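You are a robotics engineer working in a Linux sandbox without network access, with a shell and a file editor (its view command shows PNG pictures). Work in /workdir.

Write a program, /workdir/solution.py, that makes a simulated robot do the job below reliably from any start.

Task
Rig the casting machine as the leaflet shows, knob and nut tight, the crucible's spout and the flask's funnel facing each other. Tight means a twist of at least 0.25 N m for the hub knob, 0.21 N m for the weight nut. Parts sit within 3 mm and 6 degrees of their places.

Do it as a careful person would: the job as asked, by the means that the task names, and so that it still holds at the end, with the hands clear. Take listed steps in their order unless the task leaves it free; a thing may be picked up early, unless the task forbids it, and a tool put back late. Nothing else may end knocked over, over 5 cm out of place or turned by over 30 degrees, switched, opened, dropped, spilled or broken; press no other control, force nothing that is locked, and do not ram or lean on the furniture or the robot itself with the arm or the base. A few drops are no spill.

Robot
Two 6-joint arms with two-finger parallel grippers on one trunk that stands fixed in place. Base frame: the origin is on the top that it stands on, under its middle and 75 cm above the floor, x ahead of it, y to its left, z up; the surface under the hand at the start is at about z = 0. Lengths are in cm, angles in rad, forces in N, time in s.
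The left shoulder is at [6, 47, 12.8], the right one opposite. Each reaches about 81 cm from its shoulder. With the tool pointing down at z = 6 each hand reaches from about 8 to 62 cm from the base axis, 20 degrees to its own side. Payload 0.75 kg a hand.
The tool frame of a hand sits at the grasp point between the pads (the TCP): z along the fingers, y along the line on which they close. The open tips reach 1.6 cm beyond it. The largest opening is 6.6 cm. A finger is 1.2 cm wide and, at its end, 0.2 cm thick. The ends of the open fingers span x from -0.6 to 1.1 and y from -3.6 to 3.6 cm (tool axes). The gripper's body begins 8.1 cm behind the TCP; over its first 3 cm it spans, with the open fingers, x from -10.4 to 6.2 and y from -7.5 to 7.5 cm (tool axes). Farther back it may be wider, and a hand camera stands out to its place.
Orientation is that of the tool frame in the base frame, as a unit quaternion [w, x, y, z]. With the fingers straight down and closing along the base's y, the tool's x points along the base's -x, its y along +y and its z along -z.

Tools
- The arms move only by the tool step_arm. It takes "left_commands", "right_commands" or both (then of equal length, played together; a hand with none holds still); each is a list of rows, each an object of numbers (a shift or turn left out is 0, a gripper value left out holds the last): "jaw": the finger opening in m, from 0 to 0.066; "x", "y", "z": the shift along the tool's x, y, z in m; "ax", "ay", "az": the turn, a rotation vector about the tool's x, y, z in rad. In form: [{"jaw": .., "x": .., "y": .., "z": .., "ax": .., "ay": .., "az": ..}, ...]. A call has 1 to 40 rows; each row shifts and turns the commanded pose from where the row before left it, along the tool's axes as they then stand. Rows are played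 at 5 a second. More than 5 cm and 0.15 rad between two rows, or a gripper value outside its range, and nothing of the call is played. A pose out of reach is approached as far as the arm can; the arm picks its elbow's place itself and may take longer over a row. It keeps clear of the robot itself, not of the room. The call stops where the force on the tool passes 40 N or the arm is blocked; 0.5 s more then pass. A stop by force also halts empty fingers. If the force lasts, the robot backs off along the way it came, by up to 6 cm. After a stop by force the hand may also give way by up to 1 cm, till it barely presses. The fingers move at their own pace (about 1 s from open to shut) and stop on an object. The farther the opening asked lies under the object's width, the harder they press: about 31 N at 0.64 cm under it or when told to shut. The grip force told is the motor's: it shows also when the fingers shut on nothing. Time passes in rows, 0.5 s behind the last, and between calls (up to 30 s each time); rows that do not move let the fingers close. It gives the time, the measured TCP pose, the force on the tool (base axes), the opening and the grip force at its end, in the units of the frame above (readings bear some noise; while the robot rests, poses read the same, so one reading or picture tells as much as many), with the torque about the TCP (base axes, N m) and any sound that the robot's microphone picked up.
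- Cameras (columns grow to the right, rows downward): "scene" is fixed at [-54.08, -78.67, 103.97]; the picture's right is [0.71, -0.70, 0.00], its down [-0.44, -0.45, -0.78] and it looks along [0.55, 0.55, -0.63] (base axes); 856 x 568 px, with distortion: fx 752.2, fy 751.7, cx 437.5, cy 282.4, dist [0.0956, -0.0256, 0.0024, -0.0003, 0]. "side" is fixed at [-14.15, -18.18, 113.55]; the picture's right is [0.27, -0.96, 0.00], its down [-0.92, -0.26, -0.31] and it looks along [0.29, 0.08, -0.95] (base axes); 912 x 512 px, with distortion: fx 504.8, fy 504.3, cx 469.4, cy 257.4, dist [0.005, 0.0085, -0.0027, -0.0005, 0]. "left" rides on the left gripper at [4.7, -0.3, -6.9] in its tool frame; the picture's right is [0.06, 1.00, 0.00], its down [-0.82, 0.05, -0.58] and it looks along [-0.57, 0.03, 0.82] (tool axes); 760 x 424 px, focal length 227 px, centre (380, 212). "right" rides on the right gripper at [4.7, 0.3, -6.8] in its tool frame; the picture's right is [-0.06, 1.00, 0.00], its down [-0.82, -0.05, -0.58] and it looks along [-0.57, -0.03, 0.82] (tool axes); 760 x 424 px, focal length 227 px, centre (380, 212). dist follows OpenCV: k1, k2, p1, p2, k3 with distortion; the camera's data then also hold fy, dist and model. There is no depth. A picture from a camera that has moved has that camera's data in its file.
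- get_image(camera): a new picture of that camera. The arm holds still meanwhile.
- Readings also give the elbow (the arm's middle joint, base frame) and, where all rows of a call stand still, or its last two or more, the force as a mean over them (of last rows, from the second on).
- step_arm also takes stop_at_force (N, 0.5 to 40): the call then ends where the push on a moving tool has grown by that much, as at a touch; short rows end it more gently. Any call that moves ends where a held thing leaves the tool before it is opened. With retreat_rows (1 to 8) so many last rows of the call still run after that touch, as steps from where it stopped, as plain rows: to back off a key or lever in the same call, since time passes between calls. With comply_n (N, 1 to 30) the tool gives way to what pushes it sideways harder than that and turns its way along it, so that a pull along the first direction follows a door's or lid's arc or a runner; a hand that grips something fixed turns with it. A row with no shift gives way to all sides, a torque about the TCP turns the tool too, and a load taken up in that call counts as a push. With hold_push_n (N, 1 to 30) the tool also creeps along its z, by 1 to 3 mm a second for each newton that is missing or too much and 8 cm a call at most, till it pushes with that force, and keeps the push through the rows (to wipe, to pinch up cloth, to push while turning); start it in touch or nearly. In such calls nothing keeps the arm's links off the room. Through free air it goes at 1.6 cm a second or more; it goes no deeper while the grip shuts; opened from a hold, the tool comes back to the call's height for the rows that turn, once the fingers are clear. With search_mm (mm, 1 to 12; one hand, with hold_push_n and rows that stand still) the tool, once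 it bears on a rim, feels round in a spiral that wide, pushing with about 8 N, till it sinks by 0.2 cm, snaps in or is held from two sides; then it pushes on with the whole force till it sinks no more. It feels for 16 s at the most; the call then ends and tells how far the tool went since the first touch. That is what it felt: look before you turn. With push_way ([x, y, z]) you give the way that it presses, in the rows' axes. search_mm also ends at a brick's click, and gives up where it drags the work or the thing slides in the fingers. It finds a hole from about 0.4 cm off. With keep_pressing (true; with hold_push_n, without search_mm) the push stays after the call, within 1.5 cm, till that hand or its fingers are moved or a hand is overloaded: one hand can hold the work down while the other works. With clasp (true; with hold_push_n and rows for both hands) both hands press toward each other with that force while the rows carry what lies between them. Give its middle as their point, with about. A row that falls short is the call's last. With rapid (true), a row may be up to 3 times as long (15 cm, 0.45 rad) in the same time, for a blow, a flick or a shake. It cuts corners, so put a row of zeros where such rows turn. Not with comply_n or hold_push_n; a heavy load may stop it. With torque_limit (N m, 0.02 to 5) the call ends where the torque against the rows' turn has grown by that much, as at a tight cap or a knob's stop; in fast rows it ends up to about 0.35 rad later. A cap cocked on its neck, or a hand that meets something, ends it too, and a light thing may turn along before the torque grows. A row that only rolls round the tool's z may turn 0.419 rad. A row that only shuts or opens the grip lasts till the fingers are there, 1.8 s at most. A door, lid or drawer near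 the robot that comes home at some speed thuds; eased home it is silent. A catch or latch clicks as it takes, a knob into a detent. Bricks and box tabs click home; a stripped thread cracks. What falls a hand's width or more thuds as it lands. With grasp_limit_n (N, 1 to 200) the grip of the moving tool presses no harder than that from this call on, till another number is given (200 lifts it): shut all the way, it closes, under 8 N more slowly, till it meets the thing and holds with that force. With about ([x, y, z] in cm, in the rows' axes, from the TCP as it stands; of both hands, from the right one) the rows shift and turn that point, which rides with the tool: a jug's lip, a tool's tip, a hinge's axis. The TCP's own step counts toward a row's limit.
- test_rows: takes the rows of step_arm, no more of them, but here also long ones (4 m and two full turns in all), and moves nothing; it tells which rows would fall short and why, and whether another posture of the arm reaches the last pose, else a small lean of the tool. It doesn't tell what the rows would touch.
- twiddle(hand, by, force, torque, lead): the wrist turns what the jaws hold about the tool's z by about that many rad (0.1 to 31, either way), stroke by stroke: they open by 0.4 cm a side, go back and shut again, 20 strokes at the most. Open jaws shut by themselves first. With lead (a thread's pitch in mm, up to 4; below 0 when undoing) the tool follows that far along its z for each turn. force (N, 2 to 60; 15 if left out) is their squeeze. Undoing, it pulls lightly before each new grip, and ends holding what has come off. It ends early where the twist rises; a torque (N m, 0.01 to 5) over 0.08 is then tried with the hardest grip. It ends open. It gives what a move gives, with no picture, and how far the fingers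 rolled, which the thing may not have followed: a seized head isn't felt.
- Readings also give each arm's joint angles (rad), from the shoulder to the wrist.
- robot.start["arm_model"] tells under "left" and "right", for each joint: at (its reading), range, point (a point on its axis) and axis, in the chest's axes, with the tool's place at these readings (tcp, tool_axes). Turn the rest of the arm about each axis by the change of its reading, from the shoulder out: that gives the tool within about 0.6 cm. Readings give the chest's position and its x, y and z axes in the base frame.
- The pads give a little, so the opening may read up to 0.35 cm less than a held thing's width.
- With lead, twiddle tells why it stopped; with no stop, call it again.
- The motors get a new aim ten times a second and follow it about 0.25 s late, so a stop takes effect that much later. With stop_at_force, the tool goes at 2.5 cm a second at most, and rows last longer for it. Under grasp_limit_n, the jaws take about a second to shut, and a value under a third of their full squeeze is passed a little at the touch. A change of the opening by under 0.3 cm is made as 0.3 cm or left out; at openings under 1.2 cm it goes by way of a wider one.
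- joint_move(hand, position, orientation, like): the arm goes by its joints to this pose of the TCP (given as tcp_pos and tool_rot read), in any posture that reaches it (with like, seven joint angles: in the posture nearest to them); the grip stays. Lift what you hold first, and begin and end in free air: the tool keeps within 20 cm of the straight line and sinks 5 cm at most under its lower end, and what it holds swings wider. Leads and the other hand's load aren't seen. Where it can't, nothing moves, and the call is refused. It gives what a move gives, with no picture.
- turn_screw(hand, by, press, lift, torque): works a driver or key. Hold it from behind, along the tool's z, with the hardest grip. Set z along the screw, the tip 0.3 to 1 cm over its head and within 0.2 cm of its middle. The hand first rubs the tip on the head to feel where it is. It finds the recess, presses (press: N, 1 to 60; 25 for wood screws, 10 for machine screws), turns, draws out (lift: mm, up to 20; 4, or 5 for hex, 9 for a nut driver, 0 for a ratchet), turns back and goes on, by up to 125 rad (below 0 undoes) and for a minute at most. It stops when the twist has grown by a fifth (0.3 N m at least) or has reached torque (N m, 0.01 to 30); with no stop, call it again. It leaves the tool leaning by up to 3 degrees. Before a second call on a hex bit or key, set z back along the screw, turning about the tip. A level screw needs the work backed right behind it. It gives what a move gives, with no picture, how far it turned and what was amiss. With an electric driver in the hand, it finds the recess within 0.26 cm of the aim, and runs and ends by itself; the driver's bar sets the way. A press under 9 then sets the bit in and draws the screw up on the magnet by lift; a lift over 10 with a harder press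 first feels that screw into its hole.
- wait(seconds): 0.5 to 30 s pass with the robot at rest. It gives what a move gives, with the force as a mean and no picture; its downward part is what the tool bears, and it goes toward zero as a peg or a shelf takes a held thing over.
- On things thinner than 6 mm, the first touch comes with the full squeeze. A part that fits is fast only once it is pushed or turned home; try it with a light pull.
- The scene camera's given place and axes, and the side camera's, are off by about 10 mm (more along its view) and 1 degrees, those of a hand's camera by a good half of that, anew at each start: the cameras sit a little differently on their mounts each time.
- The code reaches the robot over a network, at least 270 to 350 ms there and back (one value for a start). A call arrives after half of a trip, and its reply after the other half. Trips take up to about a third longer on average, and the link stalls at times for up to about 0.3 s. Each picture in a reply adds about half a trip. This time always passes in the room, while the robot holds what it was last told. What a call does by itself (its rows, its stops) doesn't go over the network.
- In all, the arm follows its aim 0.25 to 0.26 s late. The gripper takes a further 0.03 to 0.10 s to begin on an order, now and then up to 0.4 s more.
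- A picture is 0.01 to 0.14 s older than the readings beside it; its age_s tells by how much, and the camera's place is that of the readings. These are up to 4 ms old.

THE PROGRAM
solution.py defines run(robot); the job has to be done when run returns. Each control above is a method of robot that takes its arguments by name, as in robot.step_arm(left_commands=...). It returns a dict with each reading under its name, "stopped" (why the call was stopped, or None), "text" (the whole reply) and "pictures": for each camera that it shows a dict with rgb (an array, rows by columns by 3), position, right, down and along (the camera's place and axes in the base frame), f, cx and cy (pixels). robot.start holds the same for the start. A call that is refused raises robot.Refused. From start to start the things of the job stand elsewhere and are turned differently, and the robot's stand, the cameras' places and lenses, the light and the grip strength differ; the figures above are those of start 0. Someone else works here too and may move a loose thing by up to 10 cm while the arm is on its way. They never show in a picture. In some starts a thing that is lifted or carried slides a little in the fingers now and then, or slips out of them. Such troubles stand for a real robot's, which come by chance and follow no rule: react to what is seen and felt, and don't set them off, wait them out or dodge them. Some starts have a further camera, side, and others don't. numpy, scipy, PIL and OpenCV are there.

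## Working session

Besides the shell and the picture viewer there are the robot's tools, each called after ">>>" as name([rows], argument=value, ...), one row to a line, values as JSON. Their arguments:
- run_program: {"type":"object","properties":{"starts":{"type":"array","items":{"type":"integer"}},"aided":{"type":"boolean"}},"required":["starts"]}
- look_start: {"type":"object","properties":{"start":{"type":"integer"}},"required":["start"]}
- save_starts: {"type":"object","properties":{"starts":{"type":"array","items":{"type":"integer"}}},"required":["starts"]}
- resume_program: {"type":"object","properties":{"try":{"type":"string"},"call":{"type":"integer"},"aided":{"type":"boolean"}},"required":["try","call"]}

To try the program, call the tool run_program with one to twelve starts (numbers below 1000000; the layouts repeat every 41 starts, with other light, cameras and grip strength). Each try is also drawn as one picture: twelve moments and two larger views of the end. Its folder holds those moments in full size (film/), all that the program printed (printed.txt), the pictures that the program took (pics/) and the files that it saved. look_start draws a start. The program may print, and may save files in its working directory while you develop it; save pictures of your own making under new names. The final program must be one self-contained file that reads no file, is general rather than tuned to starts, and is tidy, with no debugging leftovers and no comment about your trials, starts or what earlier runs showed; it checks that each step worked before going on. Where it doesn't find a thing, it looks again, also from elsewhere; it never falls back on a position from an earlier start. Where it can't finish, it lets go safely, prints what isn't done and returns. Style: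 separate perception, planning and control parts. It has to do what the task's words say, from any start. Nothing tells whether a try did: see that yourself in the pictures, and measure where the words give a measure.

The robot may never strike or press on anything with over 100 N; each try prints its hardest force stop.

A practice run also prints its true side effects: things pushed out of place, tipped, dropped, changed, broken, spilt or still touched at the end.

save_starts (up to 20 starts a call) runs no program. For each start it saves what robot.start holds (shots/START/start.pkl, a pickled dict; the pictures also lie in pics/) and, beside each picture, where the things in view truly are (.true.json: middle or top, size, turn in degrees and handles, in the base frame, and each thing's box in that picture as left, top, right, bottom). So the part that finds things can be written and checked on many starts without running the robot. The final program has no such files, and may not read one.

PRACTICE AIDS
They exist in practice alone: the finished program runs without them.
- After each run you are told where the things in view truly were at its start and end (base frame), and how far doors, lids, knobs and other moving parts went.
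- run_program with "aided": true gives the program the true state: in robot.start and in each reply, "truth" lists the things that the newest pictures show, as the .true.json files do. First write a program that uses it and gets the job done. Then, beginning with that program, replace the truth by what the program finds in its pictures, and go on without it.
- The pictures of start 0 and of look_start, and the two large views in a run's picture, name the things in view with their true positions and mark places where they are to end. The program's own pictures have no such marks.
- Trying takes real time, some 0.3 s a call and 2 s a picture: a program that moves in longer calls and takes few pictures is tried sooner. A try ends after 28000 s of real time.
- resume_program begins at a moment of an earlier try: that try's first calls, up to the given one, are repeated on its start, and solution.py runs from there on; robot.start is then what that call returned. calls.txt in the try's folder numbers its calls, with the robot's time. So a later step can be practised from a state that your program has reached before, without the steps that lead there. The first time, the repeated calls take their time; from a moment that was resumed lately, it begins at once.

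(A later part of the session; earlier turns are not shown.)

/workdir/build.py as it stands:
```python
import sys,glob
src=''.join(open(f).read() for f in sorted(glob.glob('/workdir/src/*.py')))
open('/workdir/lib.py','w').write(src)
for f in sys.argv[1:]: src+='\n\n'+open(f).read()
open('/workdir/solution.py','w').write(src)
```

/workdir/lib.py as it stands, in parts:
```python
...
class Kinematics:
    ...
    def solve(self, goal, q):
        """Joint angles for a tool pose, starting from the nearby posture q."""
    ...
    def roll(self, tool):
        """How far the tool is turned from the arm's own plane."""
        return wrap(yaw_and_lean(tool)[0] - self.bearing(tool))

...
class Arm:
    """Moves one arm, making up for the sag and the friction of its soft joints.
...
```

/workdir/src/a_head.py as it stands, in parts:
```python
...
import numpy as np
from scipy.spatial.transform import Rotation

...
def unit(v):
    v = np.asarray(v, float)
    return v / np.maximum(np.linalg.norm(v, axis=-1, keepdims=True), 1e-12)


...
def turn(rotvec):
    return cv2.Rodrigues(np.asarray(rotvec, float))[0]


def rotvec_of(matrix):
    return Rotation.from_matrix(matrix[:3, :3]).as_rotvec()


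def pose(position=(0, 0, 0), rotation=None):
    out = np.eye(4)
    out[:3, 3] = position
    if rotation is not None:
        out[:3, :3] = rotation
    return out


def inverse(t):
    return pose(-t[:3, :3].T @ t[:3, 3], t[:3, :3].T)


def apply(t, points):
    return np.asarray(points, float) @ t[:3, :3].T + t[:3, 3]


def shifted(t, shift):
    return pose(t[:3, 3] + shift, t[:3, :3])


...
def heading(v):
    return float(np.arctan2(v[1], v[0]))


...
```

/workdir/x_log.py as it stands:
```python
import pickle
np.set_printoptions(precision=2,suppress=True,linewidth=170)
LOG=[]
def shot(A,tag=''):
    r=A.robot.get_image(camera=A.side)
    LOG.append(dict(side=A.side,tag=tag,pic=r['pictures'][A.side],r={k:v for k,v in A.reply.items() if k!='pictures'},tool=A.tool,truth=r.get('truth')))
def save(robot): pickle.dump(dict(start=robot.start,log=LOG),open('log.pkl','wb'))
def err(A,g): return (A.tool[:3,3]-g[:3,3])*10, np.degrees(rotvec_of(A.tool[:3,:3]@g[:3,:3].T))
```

View /tmp/m1.png

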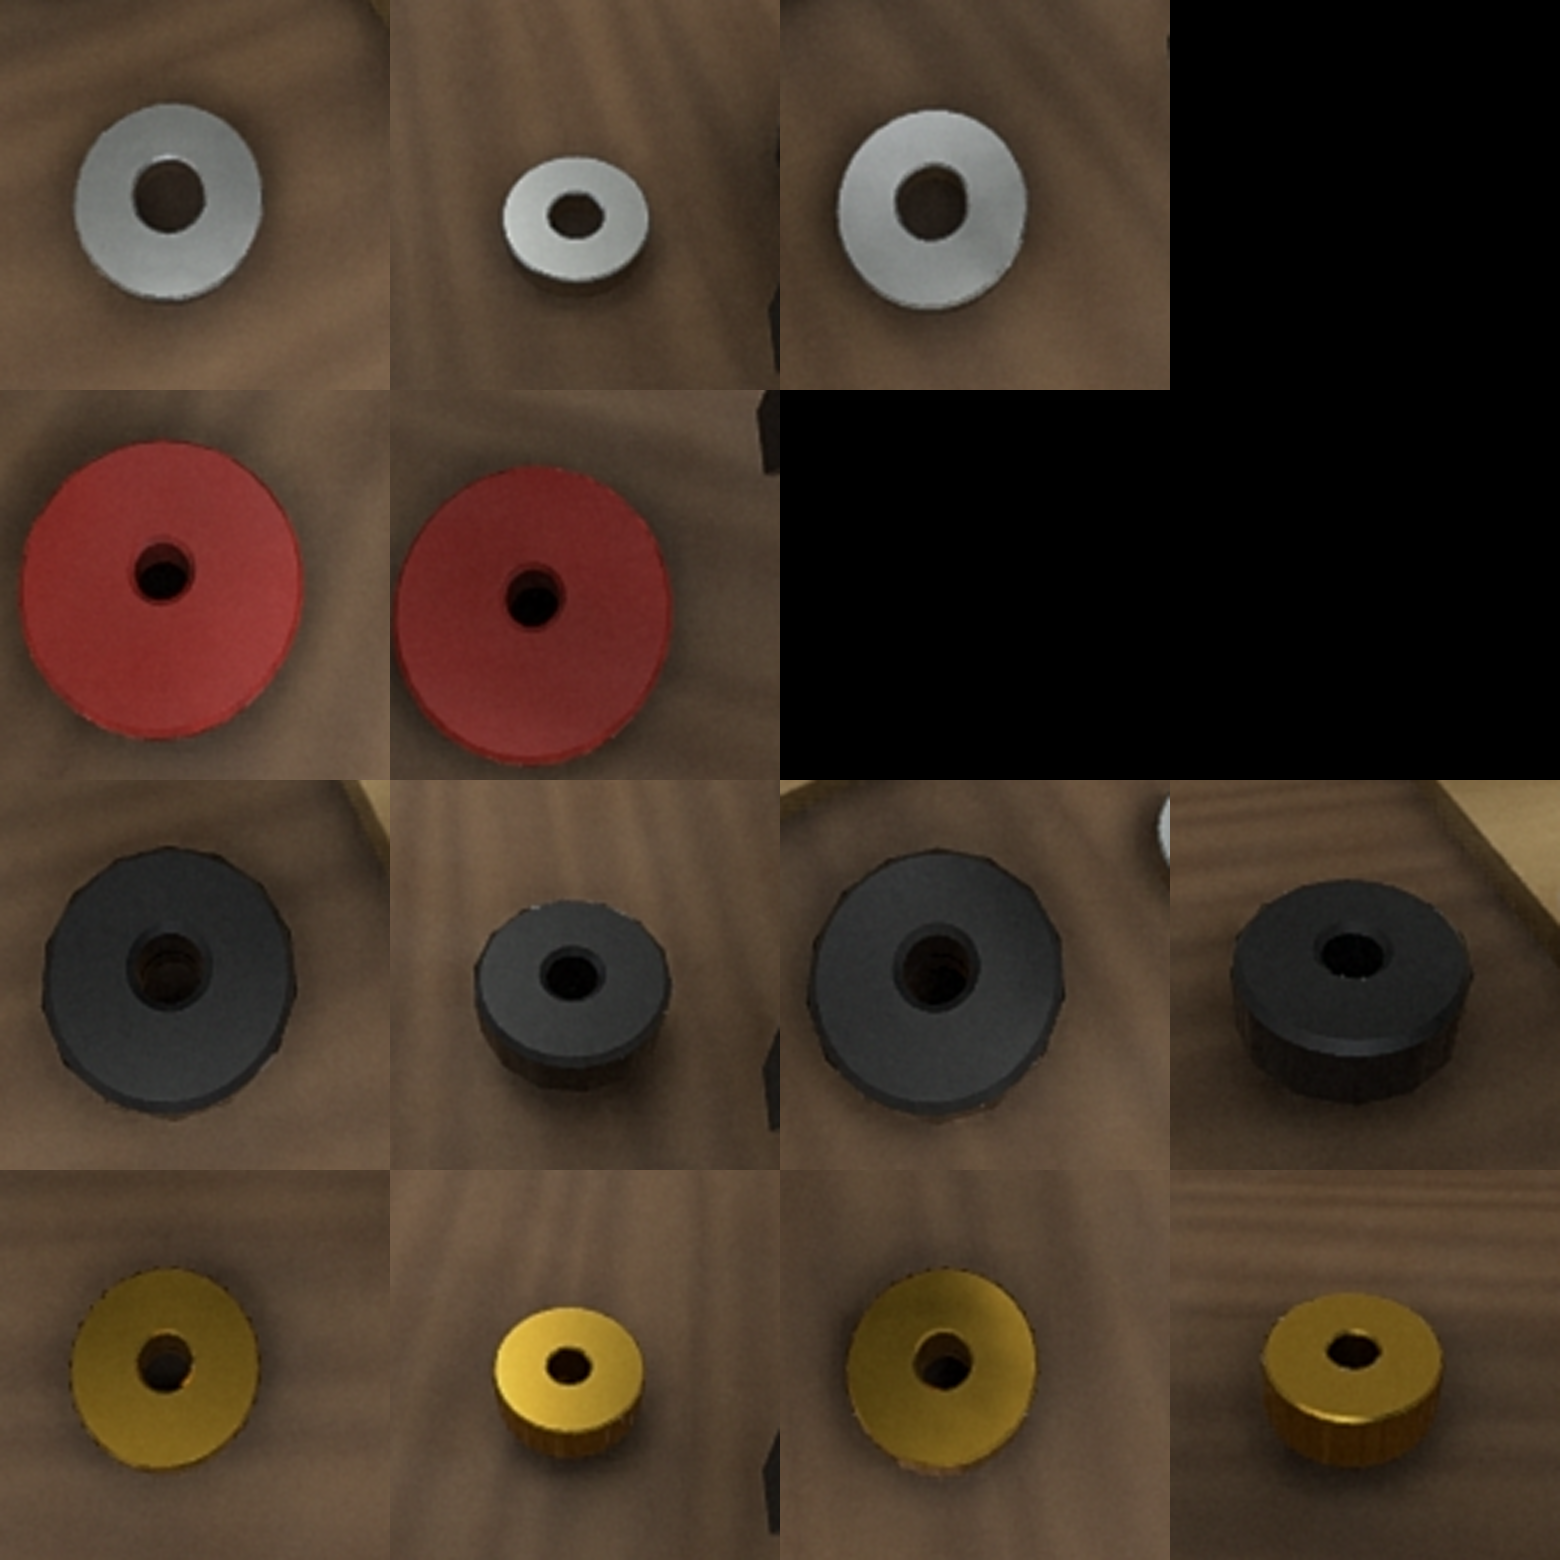

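View /tmp/m2.png

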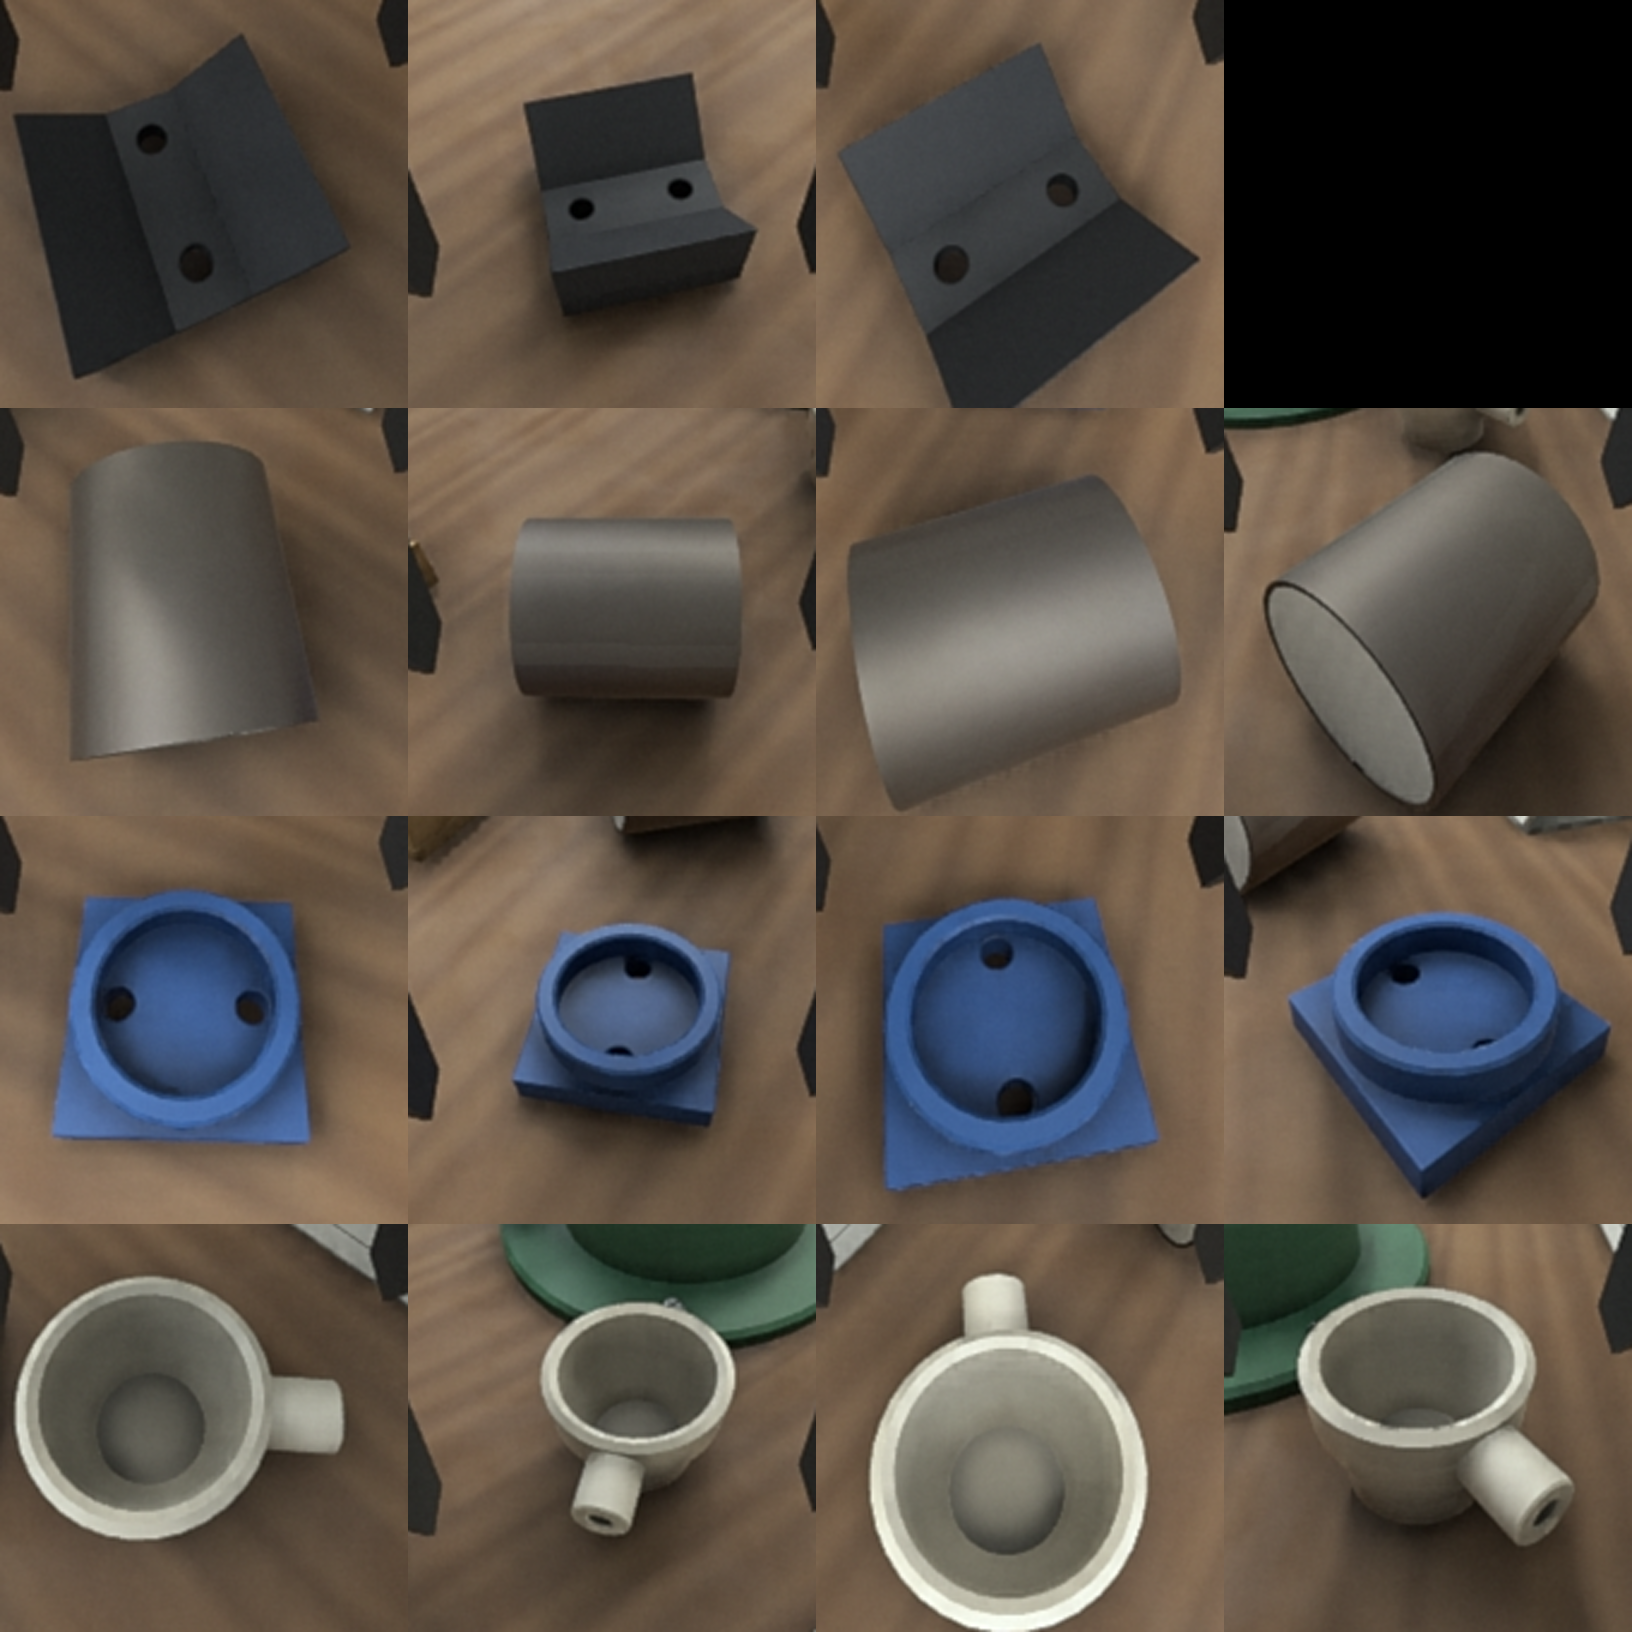

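View /tmp/m3.png

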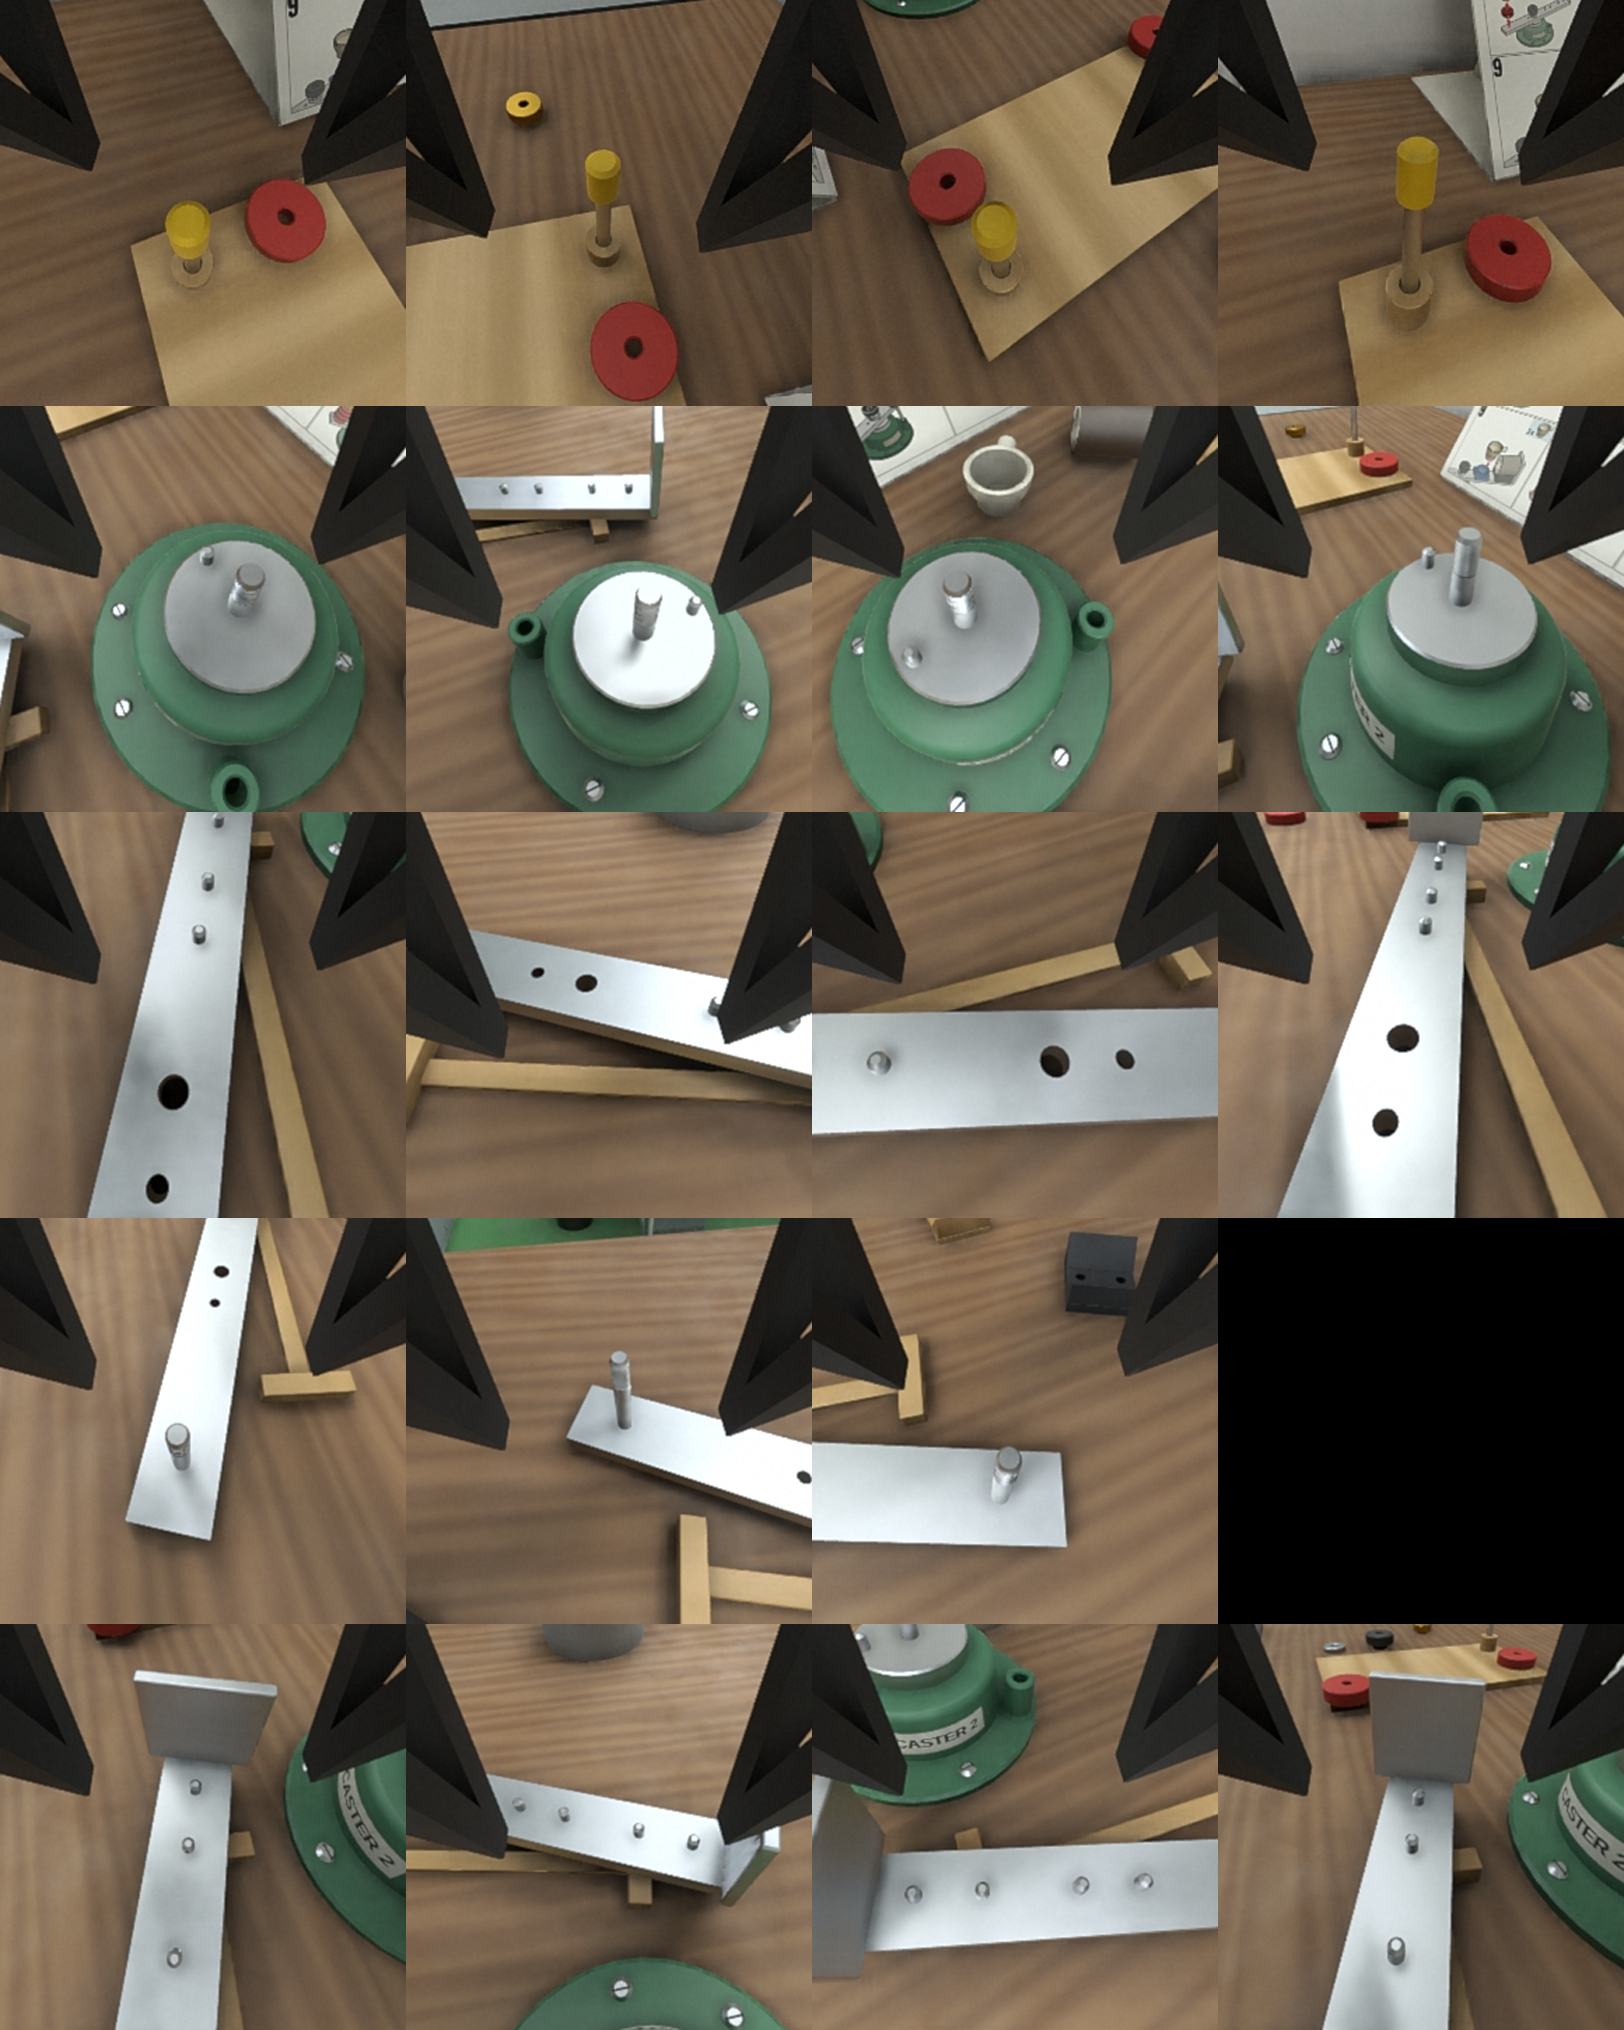

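```bash
cd /workdir
cat > src/b_shape.py <<'E'


class Shape:
    """A rigid body: convex solids with hollows, and the edges that a camera may see of it."""

    SIDES = 24

    def __init__(self, spacing=0.1):
        self.spacing = spacing
        self.solids, self.cones = [], []
        self.points, self.tangents = np.zeros((0, 3)), np.zeros((0, 3))

    def line(self, a, b):
        a, b = np.array(a, float), np.array(b, float)
        count = max(2, int(round(np.linalg.norm(b - a) / self.spacing)))
        self.add_edge(a + np.outer((np.arange(count) + 0.5) / count, b - a), np.tile(unit(b - a), (count, 1)))

    def loop(self, corners):
        for a, b in zip(corners, np.roll(corners, -1, axis=0)):
            self.line(a, b)

    def circle(self, radius, z, frame=np.eye(4)):
        count = max(16, int(2 * np.pi * radius / self.spacing))
        a = np.arange(count) * 2 * np.pi / count
        self.add_edge(apply(frame, np.c_[radius * np.cos(a), radius * np.sin(a), np.full(count, z)]),
                      np.c_[-np.sin(a), np.cos(a), np.zeros(count)] @ frame[:3, :3].T)

    def add_edge(self, points, tangents):
        self.points, self.tangents = np.vstack([self.points, points]), np.vstack([self.tangents, tangents])

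    def turned(self, profile, frame=np.eye(4), outer=False):
        """The corners of a polyhedron that stands for a turned profile of (radius, z)."""
        a = np.arange(self.SIDES) * 2 * np.pi / self.SIDES
        grow = 1 / np.cos(np.pi / self.SIDES) if outer else 1
        return apply(frame, np.vstack([np.c_[grow * r * np.cos(a), grow * r * np.sin(a), np.full(a.size, z)]
                                       for r, z in profile]))

    def lathe(self, profile, frame=np.eye(4), rims=(), limbs=(), hollows=()):
        """A turned solid; rims and limbs number the profile's corners and sides that show as edges."""
        self.solid(self.turned(profile, frame), hollows)
        for i in rims:
            self.circle(*profile[i], frame)
        self.cones += [(frame, profile[i], profile[i + 1]) for i in limbs]

    def bore(self, radius, z0, z1, frame=np.eye(4)):
        return self.turned([(radius, z0 - 0.01), (radius, z1 + 0.01)], frame, outer=True)

    def block(self, low, high, hollows=()):
        """A box; gives its bottom corners and its top corners."""
        foot = np.array([[low[0], low[1]], [high[0], low[1]], [high[0], high[1]], [low[0], high[1]]], float)
        bottom, top = np.c_[foot, np.full(4, low[2])], np.c_[foot, np.full(4, high[2])]
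        self.solid(np.vstack([bottom, top]), hollows)
        return bottom, top

    def solid(self, corners, hollows=()):
        middle = (corners.min(axis=0) + corners.max(axis=0)) / 2
        radius = np.linalg.norm(corners - middle, axis=1).max()
        self.solids.append((middle, radius, self.faces(corners), [self.faces(h) for h in hollows]))

    @staticmethod
    def faces(corners):
        return np.unique(ConvexHull(corners).equations.round(5), axis=0).astype(np.float32)

    def edges(self, eye):
        """Points on the edges and on the limbs as seen from eye, with their directions."""
        points, tangents = [self.points], [self.tangents]
        for frame, (r0, z0), (r1, z1) in self.cones:
            e = apply(inverse(frame), eye)
            ratio = (r0 + (r1 - r0) * (e[2] - z0) / (z1 - z0)) / max(np.hypot(e[0], e[1]), 1e-6)
            if abs(ratio) < 1:
                count = max(2, int(abs(z1 - z0) / self.spacing))
                for a in heading(e) + np.array([-1, 1]) * np.arccos(ratio):
                    p, q = apply(frame, [[r * np.cos(a), r * np.sin(a), z] for r, z in ((r0, z0), (r1, z1))])
                    points.append(p + np.outer((np.arange(count) + 0.5) / count, q - p))
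                    tangents.append(np.tile(unit(q - p), (count, 1)))
        return np.vstack(points), np.vstack(tangents)

    def hides(self, eye, points, least=0.04):
        """Which of the points this body hides from eye (all in the body's own frame)."""
        rays = (points - eye).astype(np.float32)
        length = np.linalg.norm(rays, axis=1)
        hidden = np.zeros(len(points), bool)
        for middle, radius, faces, hollows in self.solids:
            to = middle - eye
            along = np.clip(rays @ to / length, 0, length)
            near = np.flatnonzero(~hidden & (to @ to - 2 * along * (rays @ to) / length + along ** 2 < radius ** 2))
            if near.size:
                enter, leave = self.span(faces, eye, rays[near], 0.0, 1.0)
                inside = np.maximum(leave - enter, 0)
                for hollow in hollows:
                    a, b = self.span(hollow, eye, rays[near], enter, leave)
                    inside -= np.maximum(b - a, 0)
                hidden[near] = inside * length[near] > least
        return hidden

    @staticmethod
    def span(faces, eye, rays, enter, leave):
        rate = rays @ faces[:, :3].T
        rate[np.abs(rate) < 1e-9] = 1e-9
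        at = -(faces[:, :3] @ eye.astype(np.float32) + faces[:, 3]) / rate
        return (np.maximum(np.where(rate < 0, at, -np.inf).max(axis=1), enter),
                np.minimum(np.where(rate > 0, at, np.inf).min(axis=1), leave))
E
sed -i 's/^from scipy.spatial.transform import Rotation/from scipy.spatial import ConvexHull\nfrom scipy.spatial.transform import Rotation/' src/a_head.py
cat > src/d_view.py <<'E'


# ======================================================================================
# Perception
# ======================================================================================

class View:
    """A hand camera's picture, and the pose that the camera is believed to have had."""

    def __init__(self, picture, camera=None):
        self.rgb = np.ascontiguousarray(picture["rgb"])
        self.f, self.centre = picture["f"], np.array([picture["cx"], picture["cy"]]) - 0.5
        axes = np.column_stack([picture["right"], picture["down"], picture["along"]])
        self.camera = pose(picture["position"], Rotation.from_matrix(axes).as_matrix()) if camera is None else camera
        self.size = np.array(self.rgb.shape[1::-1])
        self.tone = np.log(cv2.GaussianBlur(self.rgb.astype(np.float32), (0, 0), 0.6) + 12)
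        self.blockers = []

    def project(self, local):
        return self.centre + self.f * local[..., :2] / np.maximum(local[..., 2:], 1e-3)

    def pixel(self, points):
        return self.project(apply(inverse(self.camera), points))

    def inside(self, pixels, margin=2):
        return np.all((pixels >= margin) & (pixels <= self.size - 1 - margin), axis=-1)

    def rays(self, pixels):
        pixels = np.asarray(pixels, float)
        local = np.concatenate([(pixels - self.centre) / self.f, np.ones(pixels.shape[:-1] + (1,))], axis=-1)
        return local @ self.camera[:3, :3].T

    def on_level(self, pixels, z):
        rays = self.rays(pixels)
        return self.camera[:3, 3] + rays * (z - self.camera[2, 3]) / np.minimum(rays[..., 2:], -1e-3)

    def sample(self, image, pixels):
        pixels = pixels.astype(np.float32)
        return cv2.remap(image, pixels[..., 0], pixels[..., 1], cv2.INTER_LINEAR, borderMode=cv2.BORDER_REPLICATE)

    def hidden(self, points, others=(), least=0.04):
        """Which points (base frame) lie behind the fingers or one of the other (shape, pose)."""
        hidden = np.zeros(len(points), bool)
        for shape, where in list(self.blockers) + list(others):
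            back = inverse(where)
            open_ = np.flatnonzero(~hidden)
            hidden[open_] = shape.hides(apply(back, self.camera[:3, 3]), apply(back, points[open_]), least)
        return hidden

    def outline(self, shape, where, others=(), pitch=2.0):
        """The visible edge points of a body and their directions, in its own frame, about pitch pixels apart."""
        local = inverse(self.camera) @ where
        points, tangents = shape.edges(inverse(local)[:3, 3])
        seen = apply(local, points)
        pixels = self.project(seen)
        stride = np.linalg.norm(self.project(seen + shape.spacing * tangents @ local[:3, :3].T) - pixels, axis=1)
        count = np.floor(np.cumsum(np.minimum(stride / pitch, 1)))
        keep = (np.diff(count, prepend=-1) > 0) & (seen[:, 2] > 1) & self.inside(pixels)
        points, tangents = points[keep], tangents[keep]
        keep = ~self.hidden(apply(where, points), [(shape, where)] + list(others))
        return points[keep], tangents[keep]

    def normals(self, local, points, tangents):
        """Pixels of edge points and the edges' normals there, for a body at local in the camera's frame."""
        seen = apply(local, points)
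        pixels = self.project(seen)
        along = unit(self.project(seen + 0.01 * tangents @ local[:3, :3].T) - pixels)
        return pixels, np.c_[-along[:, 1], along[:, 0]]

    def crossings(self, pixels, normals, reach, count=3):
        """The strongest edges along each normal: their offsets in pixels and their strengths."""
        offsets = np.arange(-reach - 1.5, reach + 1.6, 0.5)
        line = pixels[:, None] + offsets[None, :, None] * normals[:, None]
        side = np.c_[normals[:, 1], -normals[:, 0]][:, None]
        tone = sum(self.sample(self.tone, line + s * side) for s in (-1, 0, 1)) / 3
        change = tone[:, 2:] - tone[:, :-2]
        grey = change.mean(axis=2)
        slope = np.sqrt(grey ** 2 + 3 * ((change - grey[..., None]) ** 2).sum(axis=2))
        before, at, after = slope[:, :-2], slope[:, 1:-1], slope[:, 2:]
        strength = np.where((at >= before) & (at > after), at, 0)
        place = offsets[2:-2] + 0.25 * (before - after) / np.minimum(before - 2 * at + after, -1e-6)
        best = np.argsort(-strength, axis=1)[:, :count]
        return np.take_along_axis(place, best, 1), np.take_along_axis(strength, best, 1)


class Fit:
    """A body's pose as found in a picture.

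    support is the share of its visible outline that lies on an edge, count the number of outline
    points, and spread the covariance of (shift, turn about the body's origin) in the base frame's axes.
    """

    def __init__(self, where, support=0.0, count=0, spread=np.eye(6)):
        self.pose, self.support, self.count, self.spread = where, support, count, spread

    def doubt(self, point=(0, 0, 0)):
        """The standard error of a point of the body, across the vertical."""
        lever = self.pose[:3, :3] @ np.asarray(point, float)
        jacobian = np.c_[np.eye(3), np.cross(np.eye(3), lever).T]
        return float(np.sqrt(np.trace((jacobian @ self.spread @ jacobian.T)[:2, :2])))


def nudged(where, change):
    return pose(where[:3, 3] + change[:3], turn(change[3:]) @ where[:3, :3])


def difference(a, b):
    return np.r_[a[:3, 3] - b[:3, 3], rotvec_of(a[:3, :3] @ b[:3, :3].T)]


def edge_terms(view, where, points, normals, pixels, offsets, strengths, width):
    """Residuals, weights and Jacobian of outline points against their likeliest edges."""
    turned = points @ where[:3, :3].T
    seen = apply(inverse(view.camera), turned + where[:3, 3])
    moved = np.sum((view.project(seen) - pixels) * normals, axis=1)
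    gaps = offsets - moved[:, None]
    merit = strengths ** 2 / (strengths ** 2 + 0.06 ** 2) / (1 + (gaps / width) ** 2) ** 2
    merit *= np.sqrt(strengths / (strengths.max(axis=1, keepdims=True) + 1e-6))
    pick = np.argmax(merit, axis=1)[:, None]
    gradient = view.f / seen[:, 2:] * np.c_[normals, -np.sum(normals * seen[:, :2], axis=1) / seen[:, 2]]
    gradient = gradient @ view.camera[:3, :3].T
    return (np.take_along_axis(gaps, pick, 1)[:, 0], np.take_along_axis(merit, pick, 1)[:, 0],
            np.c_[gradient, np.cross(turned, gradient)])


def fit_edges(view, shape, guess, sigma, others=(), reaches=(6, 3, 2), prior=None):
    """Refines a body's pose until its outline lies on the picture's edges.

    sigma holds the standard errors of the prior pose (the guess, if none is given): three shifts, three turns.
    """
    where, prior = guess, guess if prior is None else prior
    pull = np.diag(1 / np.asarray(sigma, float) ** 2) if np.ndim(sigma) == 1 else np.linalg.inv(sigma)
    for reach in reaches:
        points, tangents = view.outline(shape, where, others)
        if len(points) < 12:
            return Fit(guess)
        pixels, normals = view.normals(inverse(view.camera) @ where, points, tangents)
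        offsets, strengths = view.crossings(pixels, normals, reach)
        for width in np.geomspace(reach * 0.8, max(0.3 * reach, 0.7), 5):
            gaps, weights, jacobian = edge_terms(view, where, points, normals, pixels, offsets, strengths, width)
            weighted = jacobian.T * (weights / width ** 2)
            information = weighted @ jacobian + pull
            where = nudged(where, np.linalg.solve(information, weighted @ gaps + pull @ difference(prior, where)))
    gaps, weights, _ = edge_terms(view, where, points, normals, pixels, offsets, strengths, 1.2)
    return Fit(where, float(weights.mean()), len(points), np.linalg.inv(information))


def slide_search(view, shape, guess, reach, others=()):
    """Slides a body across the picture by up to reach pixels, to where its outline meets the most edges."""
    points, tangents = view.outline(shape, guess, others, pitch=3.0)
    if len(points) < 12:
        return guess, 0.0
    thin = slice(None, None, len(points) // 250 + 1)
    local = inverse(view.camera) @ guess
    pixels, normals = view.normals(local, points[thin], tangents[thin])
    depth = apply(local, points[thin])[:, 2]
    steps = np.arange(-reach, reach + 0.1, 1.5)
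    shifts = np.stack(np.meshgrid(steps, steps), axis=-1).reshape(-1, 2)
    at = pixels[:, None] + shifts[None] * (np.median(depth) / depth)[:, None, None]
    change = view.sample(view.tone, at + 1.2 * normals[:, None]) - view.sample(view.tone, at - 1.2 * normals[:, None])
    grey = change.mean(axis=2)
    power = grey ** 2 + 3 * ((change - grey[..., None]) ** 2).sum(axis=2)
    score = (power / (power + 0.2 ** 2)).mean(axis=0)
    best = np.argmax(score)
    return shifted(guess, view.camera[:3, :2] @ shifts[best] * np.median(depth) / view.f), float(score[best])
E
cat > dims.py <<'E'
# parametric models for dimension fitting (offline tool)
from lib import *
P0=dict(
 fl_r=8.0,fl_h=0.6,fl_c=0.1,dome_r0=5.6,dome_r1=5.3,dome_z1=4.3,dome_r2=4.9,dome_z2=5.1,dome_r3=4.2,dome_z3=5.4,hub_r=3.3,hub_z=6.6,hub_c=0.1,
 sp_r=0.5,sp_z=10.2,sp_c=0.1,pin_x=-2.4,pin_r=0.3,pin_z=7.5,so_x=5.1,so_y=-4.0,so_r=1.0,so_z=3.5,so_b=0.5,
 bar_w=2.0,bar_t=1.2,x0=-14.2,x1=17.2,pl_t=0.6,pl_w=2.7,pl_z=7.4,pl_z0=0.0,h_r=0.56,h2_r=0.36,st_x=-11.5,st_r=0.4,st_z=6.9,st_c=0.08,
 p1=5.7,p2=8.4,p3=12.6,p4=15.8,p_r=0.28,p_z=2.0)
def base(p):
    s=Shape(0.2)
    s.lathe([(p['fl_r'],0),(p['fl_r'],p['fl_h']-p['fl_c']),(p['fl_r']-p['fl_c'],p['fl_h'])],rims=(0,1))
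    s.lathe([(p['dome_r0'],p['fl_h']),(p['dome_r1'],p['dome_z1']),(p['dome_r2'],p['dome_z2']),(p['dome_r3'],p['dome_z3'])],limbs=(0,))
    s.lathe([(p['hub_r'],p['dome_z3']),(p['hub_r'],p['hub_z']-p['hub_c']),(p['hub_r']-p['hub_c'],p['hub_z'])],rims=(1,))
    s.lathe([(p['sp_r'],p['hub_z']),(p['sp_r'],p['sp_z']-p['sp_c']),(p['sp_r']-p['sp_c'],p['sp_z'])],rims=(2,),limbs=(0,))
    s.lathe([(p['pin_r'],p['hub_z']),(p['pin_r'],p['pin_z'])],pose([p['pin_x'],0,0]),limbs=(0,),rims=(0,))
    f=pose([p['so_x'],p['so_y'],0])
    s.lathe([(p['so_r'],p['fl_h']),(p['so_r'],p['so_z'])],f,rims=(1,),limbs=(0,))
    s.circle(p['so_b'],p['so_z'],f)
    return s
def bar(p):
    s=Shape(0.2); t=p['bar_t']; w=p['bar_w']; pin=pose([p['pin_x'],0,0])
    b,top=s.block((p['x0'],-w,0),(p['x1'],w,t),[s.bore(p['h_r'],0,t),s.bore(p['h2_r'],0,t,pin)])
    for i in (0,2,3): s.line(top[i],top[(i+1)%4])
    s.circle(p['h_r'],t); s.circle(p['h2_r'],t,pin)
    b,top=s.block((p['x1'],-p['pl_w'],p['pl_z0']),(p['x1']+p['pl_t'],p['pl_w'],p['pl_z']))
    s.loop(top)
    for i in range(4): s.line(b[i],top[i])
    s.lathe([(p['st_r'],t),(p['st_r'],p['st_z']-p['st_c']),(p['st_r']-p['st_c'],p['st_z'])],pose([p['st_x'],0,0]),rims=(0,2),limbs=(0,))
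    for k in ('p1','p2','p3','p4'): s.lathe([(p['p_r'],t),(p['p_r'],p['p_z'])],pose([p[k],0,0]),rims=(0,),limbs=(0,))
    return s
E
cat > dbg.py <<'E'
from lib import *
import pickle
np.set_printoptions(precision=2,suppress=True,linewidth=170)
def overlay(view,items,scale=3,crop=True,pad=15,size=None,others=()):
    im=cv2.resize(view.rgb[:,:,::-1],None,fx=scale,fy=scale,interpolation=cv2.INTER_CUBIC); allp=[]
    for k,(s,T) in enumerate(items):
        pts,_=view.outline(s,T,[it for j,it in enumerate(items) if j!=k]+list(others))
        px=view.pixel(apply(T,pts)); allp.append(px)
        for u in px: cv2.circle(im,tuple(np.round(((u+0.5)*scale-0.5)*16).astype(int)),12,[(255,0,255),(0,255,255),(255,255,0),(0,255,0)][k%4],-1,cv2.LINE_AA,4)
    px=np.vstack(allp)
    if crop and len(px):
        lo=np.clip(px.min(0)-pad,0,view.size).astype(int)*scale; hi=np.clip(px.max(0)+pad,0,view.size).astype(int)*scale
        im=im[lo[1]:hi[1],lo[0]:hi[0]]
    im=np.ascontiguousarray(im[::-1,::-1])
    if size:
        k=min(size[0]/im.shape[1],size[1]/im.shape[0]); im=cv2.resize(im,None,fx=k,fy=k,interpolation=cv2.INTER_AREA)
        out=np.zeros((size[1],size[0],3),np.uint8); out[:im.shape[0],:im.shape[1]]=im[:size[1],:size[0]]; im=out
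    return im
def grid(ims,n,f='/tmp/m.png'):
    ims=list(ims)
    while len(ims)%n: ims.append(ims[0]*0)
    cv2.imwrite(f,np.vstack([np.hstack(ims[i:i+n]) for i in range(0,len(ims),n)]))
def load(run): return pickle.load(open(f'/workdir/runs/{run}/log.pkl','rb'))
def Rz(d): return turn(np.radians(d)*Z)
E
python3 build.py; cat > t1.py <<'E'
from dbg import *
from dims import *
d=load('008_start1'); ims=[]
B=base(P0); A=bar(P0)
for e in d['log']:
    if e['tag'] not in('base','armmid','armplate'): continue
    v=View(e['pic'])
    if e['tag']=='base': S=B; T=pose([35,-3.5,0],Rz(-90))
    else: S=A; T=pose([19.5,-11.1,4.4],Rz(63)@turn(-0.05*Y))@pose([-1.8,0,-3.7])
    T1,sc=slide_search(v,S,T,25)
    f=fit_edges(v,S,T1,[1,1,1,.1,.1,.1],reaches=(10,6,3,2))
    print(e['tag'],sc,f.support,f.count,difference(f.pose,T)*[1,1,1,57,57,57])
    ims.append(overlay(v,[(S,f.pose)],size=(420,420)))
grid(ims,4)
E
python3 t1.py
```

```text
base 0.26266637444496155 0.2068523971448893 360 [ 1.82 -0.06  1.05  0.82 -0.6   0.46]
base 0.5399521589279175 0.6922736363144762 473 [ 1.99  1.08 -0.99  2.72  1.04 -1.28]
base 0.24657577276229858 0.1991237122420009 377 [ 1.87  0.06  1.01  0.7   1.89 -1.  ]
base 0.22447273135185242 0.1989446496679204 255 [ 0.97 -0.72  0.72 -5.99  3.18 -4.5 ]
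armmid 0.28674691915512085 0.5060111495668154 429 [-0.2   1.46 -1.03  1.05 -5.8  -5.62]
armmid 0.22296404838562012 0.16589893140543643 552 [ 0.07  0.99 -0.03 -0.52  2.5  -0.56]
armmid 0.13916751742362976 0.10671389988644209 504 [ 0.54 -0.05  0.34  0.84  0.38  0.11]
armmid 0.2724135220050812 0.5170693450729664 383 [-0.    0.66  0.34  1.39  2.58 -3.99]
armplate 0.28534823656082153 0.5499344196759554 262 [-0.98  1.47 -0.44  0.86  3.07 -3.33]
armplate 0.27519187331199646 0.2303648869899319 650 [-0.61  0.66  0.48 -1.34 -0.4  -0.7 ]
armplate 0.15524475276470184 0.1479368946107295 611 [-0.11  0.75 -0.37  0.82  5.38 -0.56]
armplate 0.3149307072162628 0.5901397938971668 280 [-0.91  2.27 -1.89  8.08 -0.92 -5.15]
```

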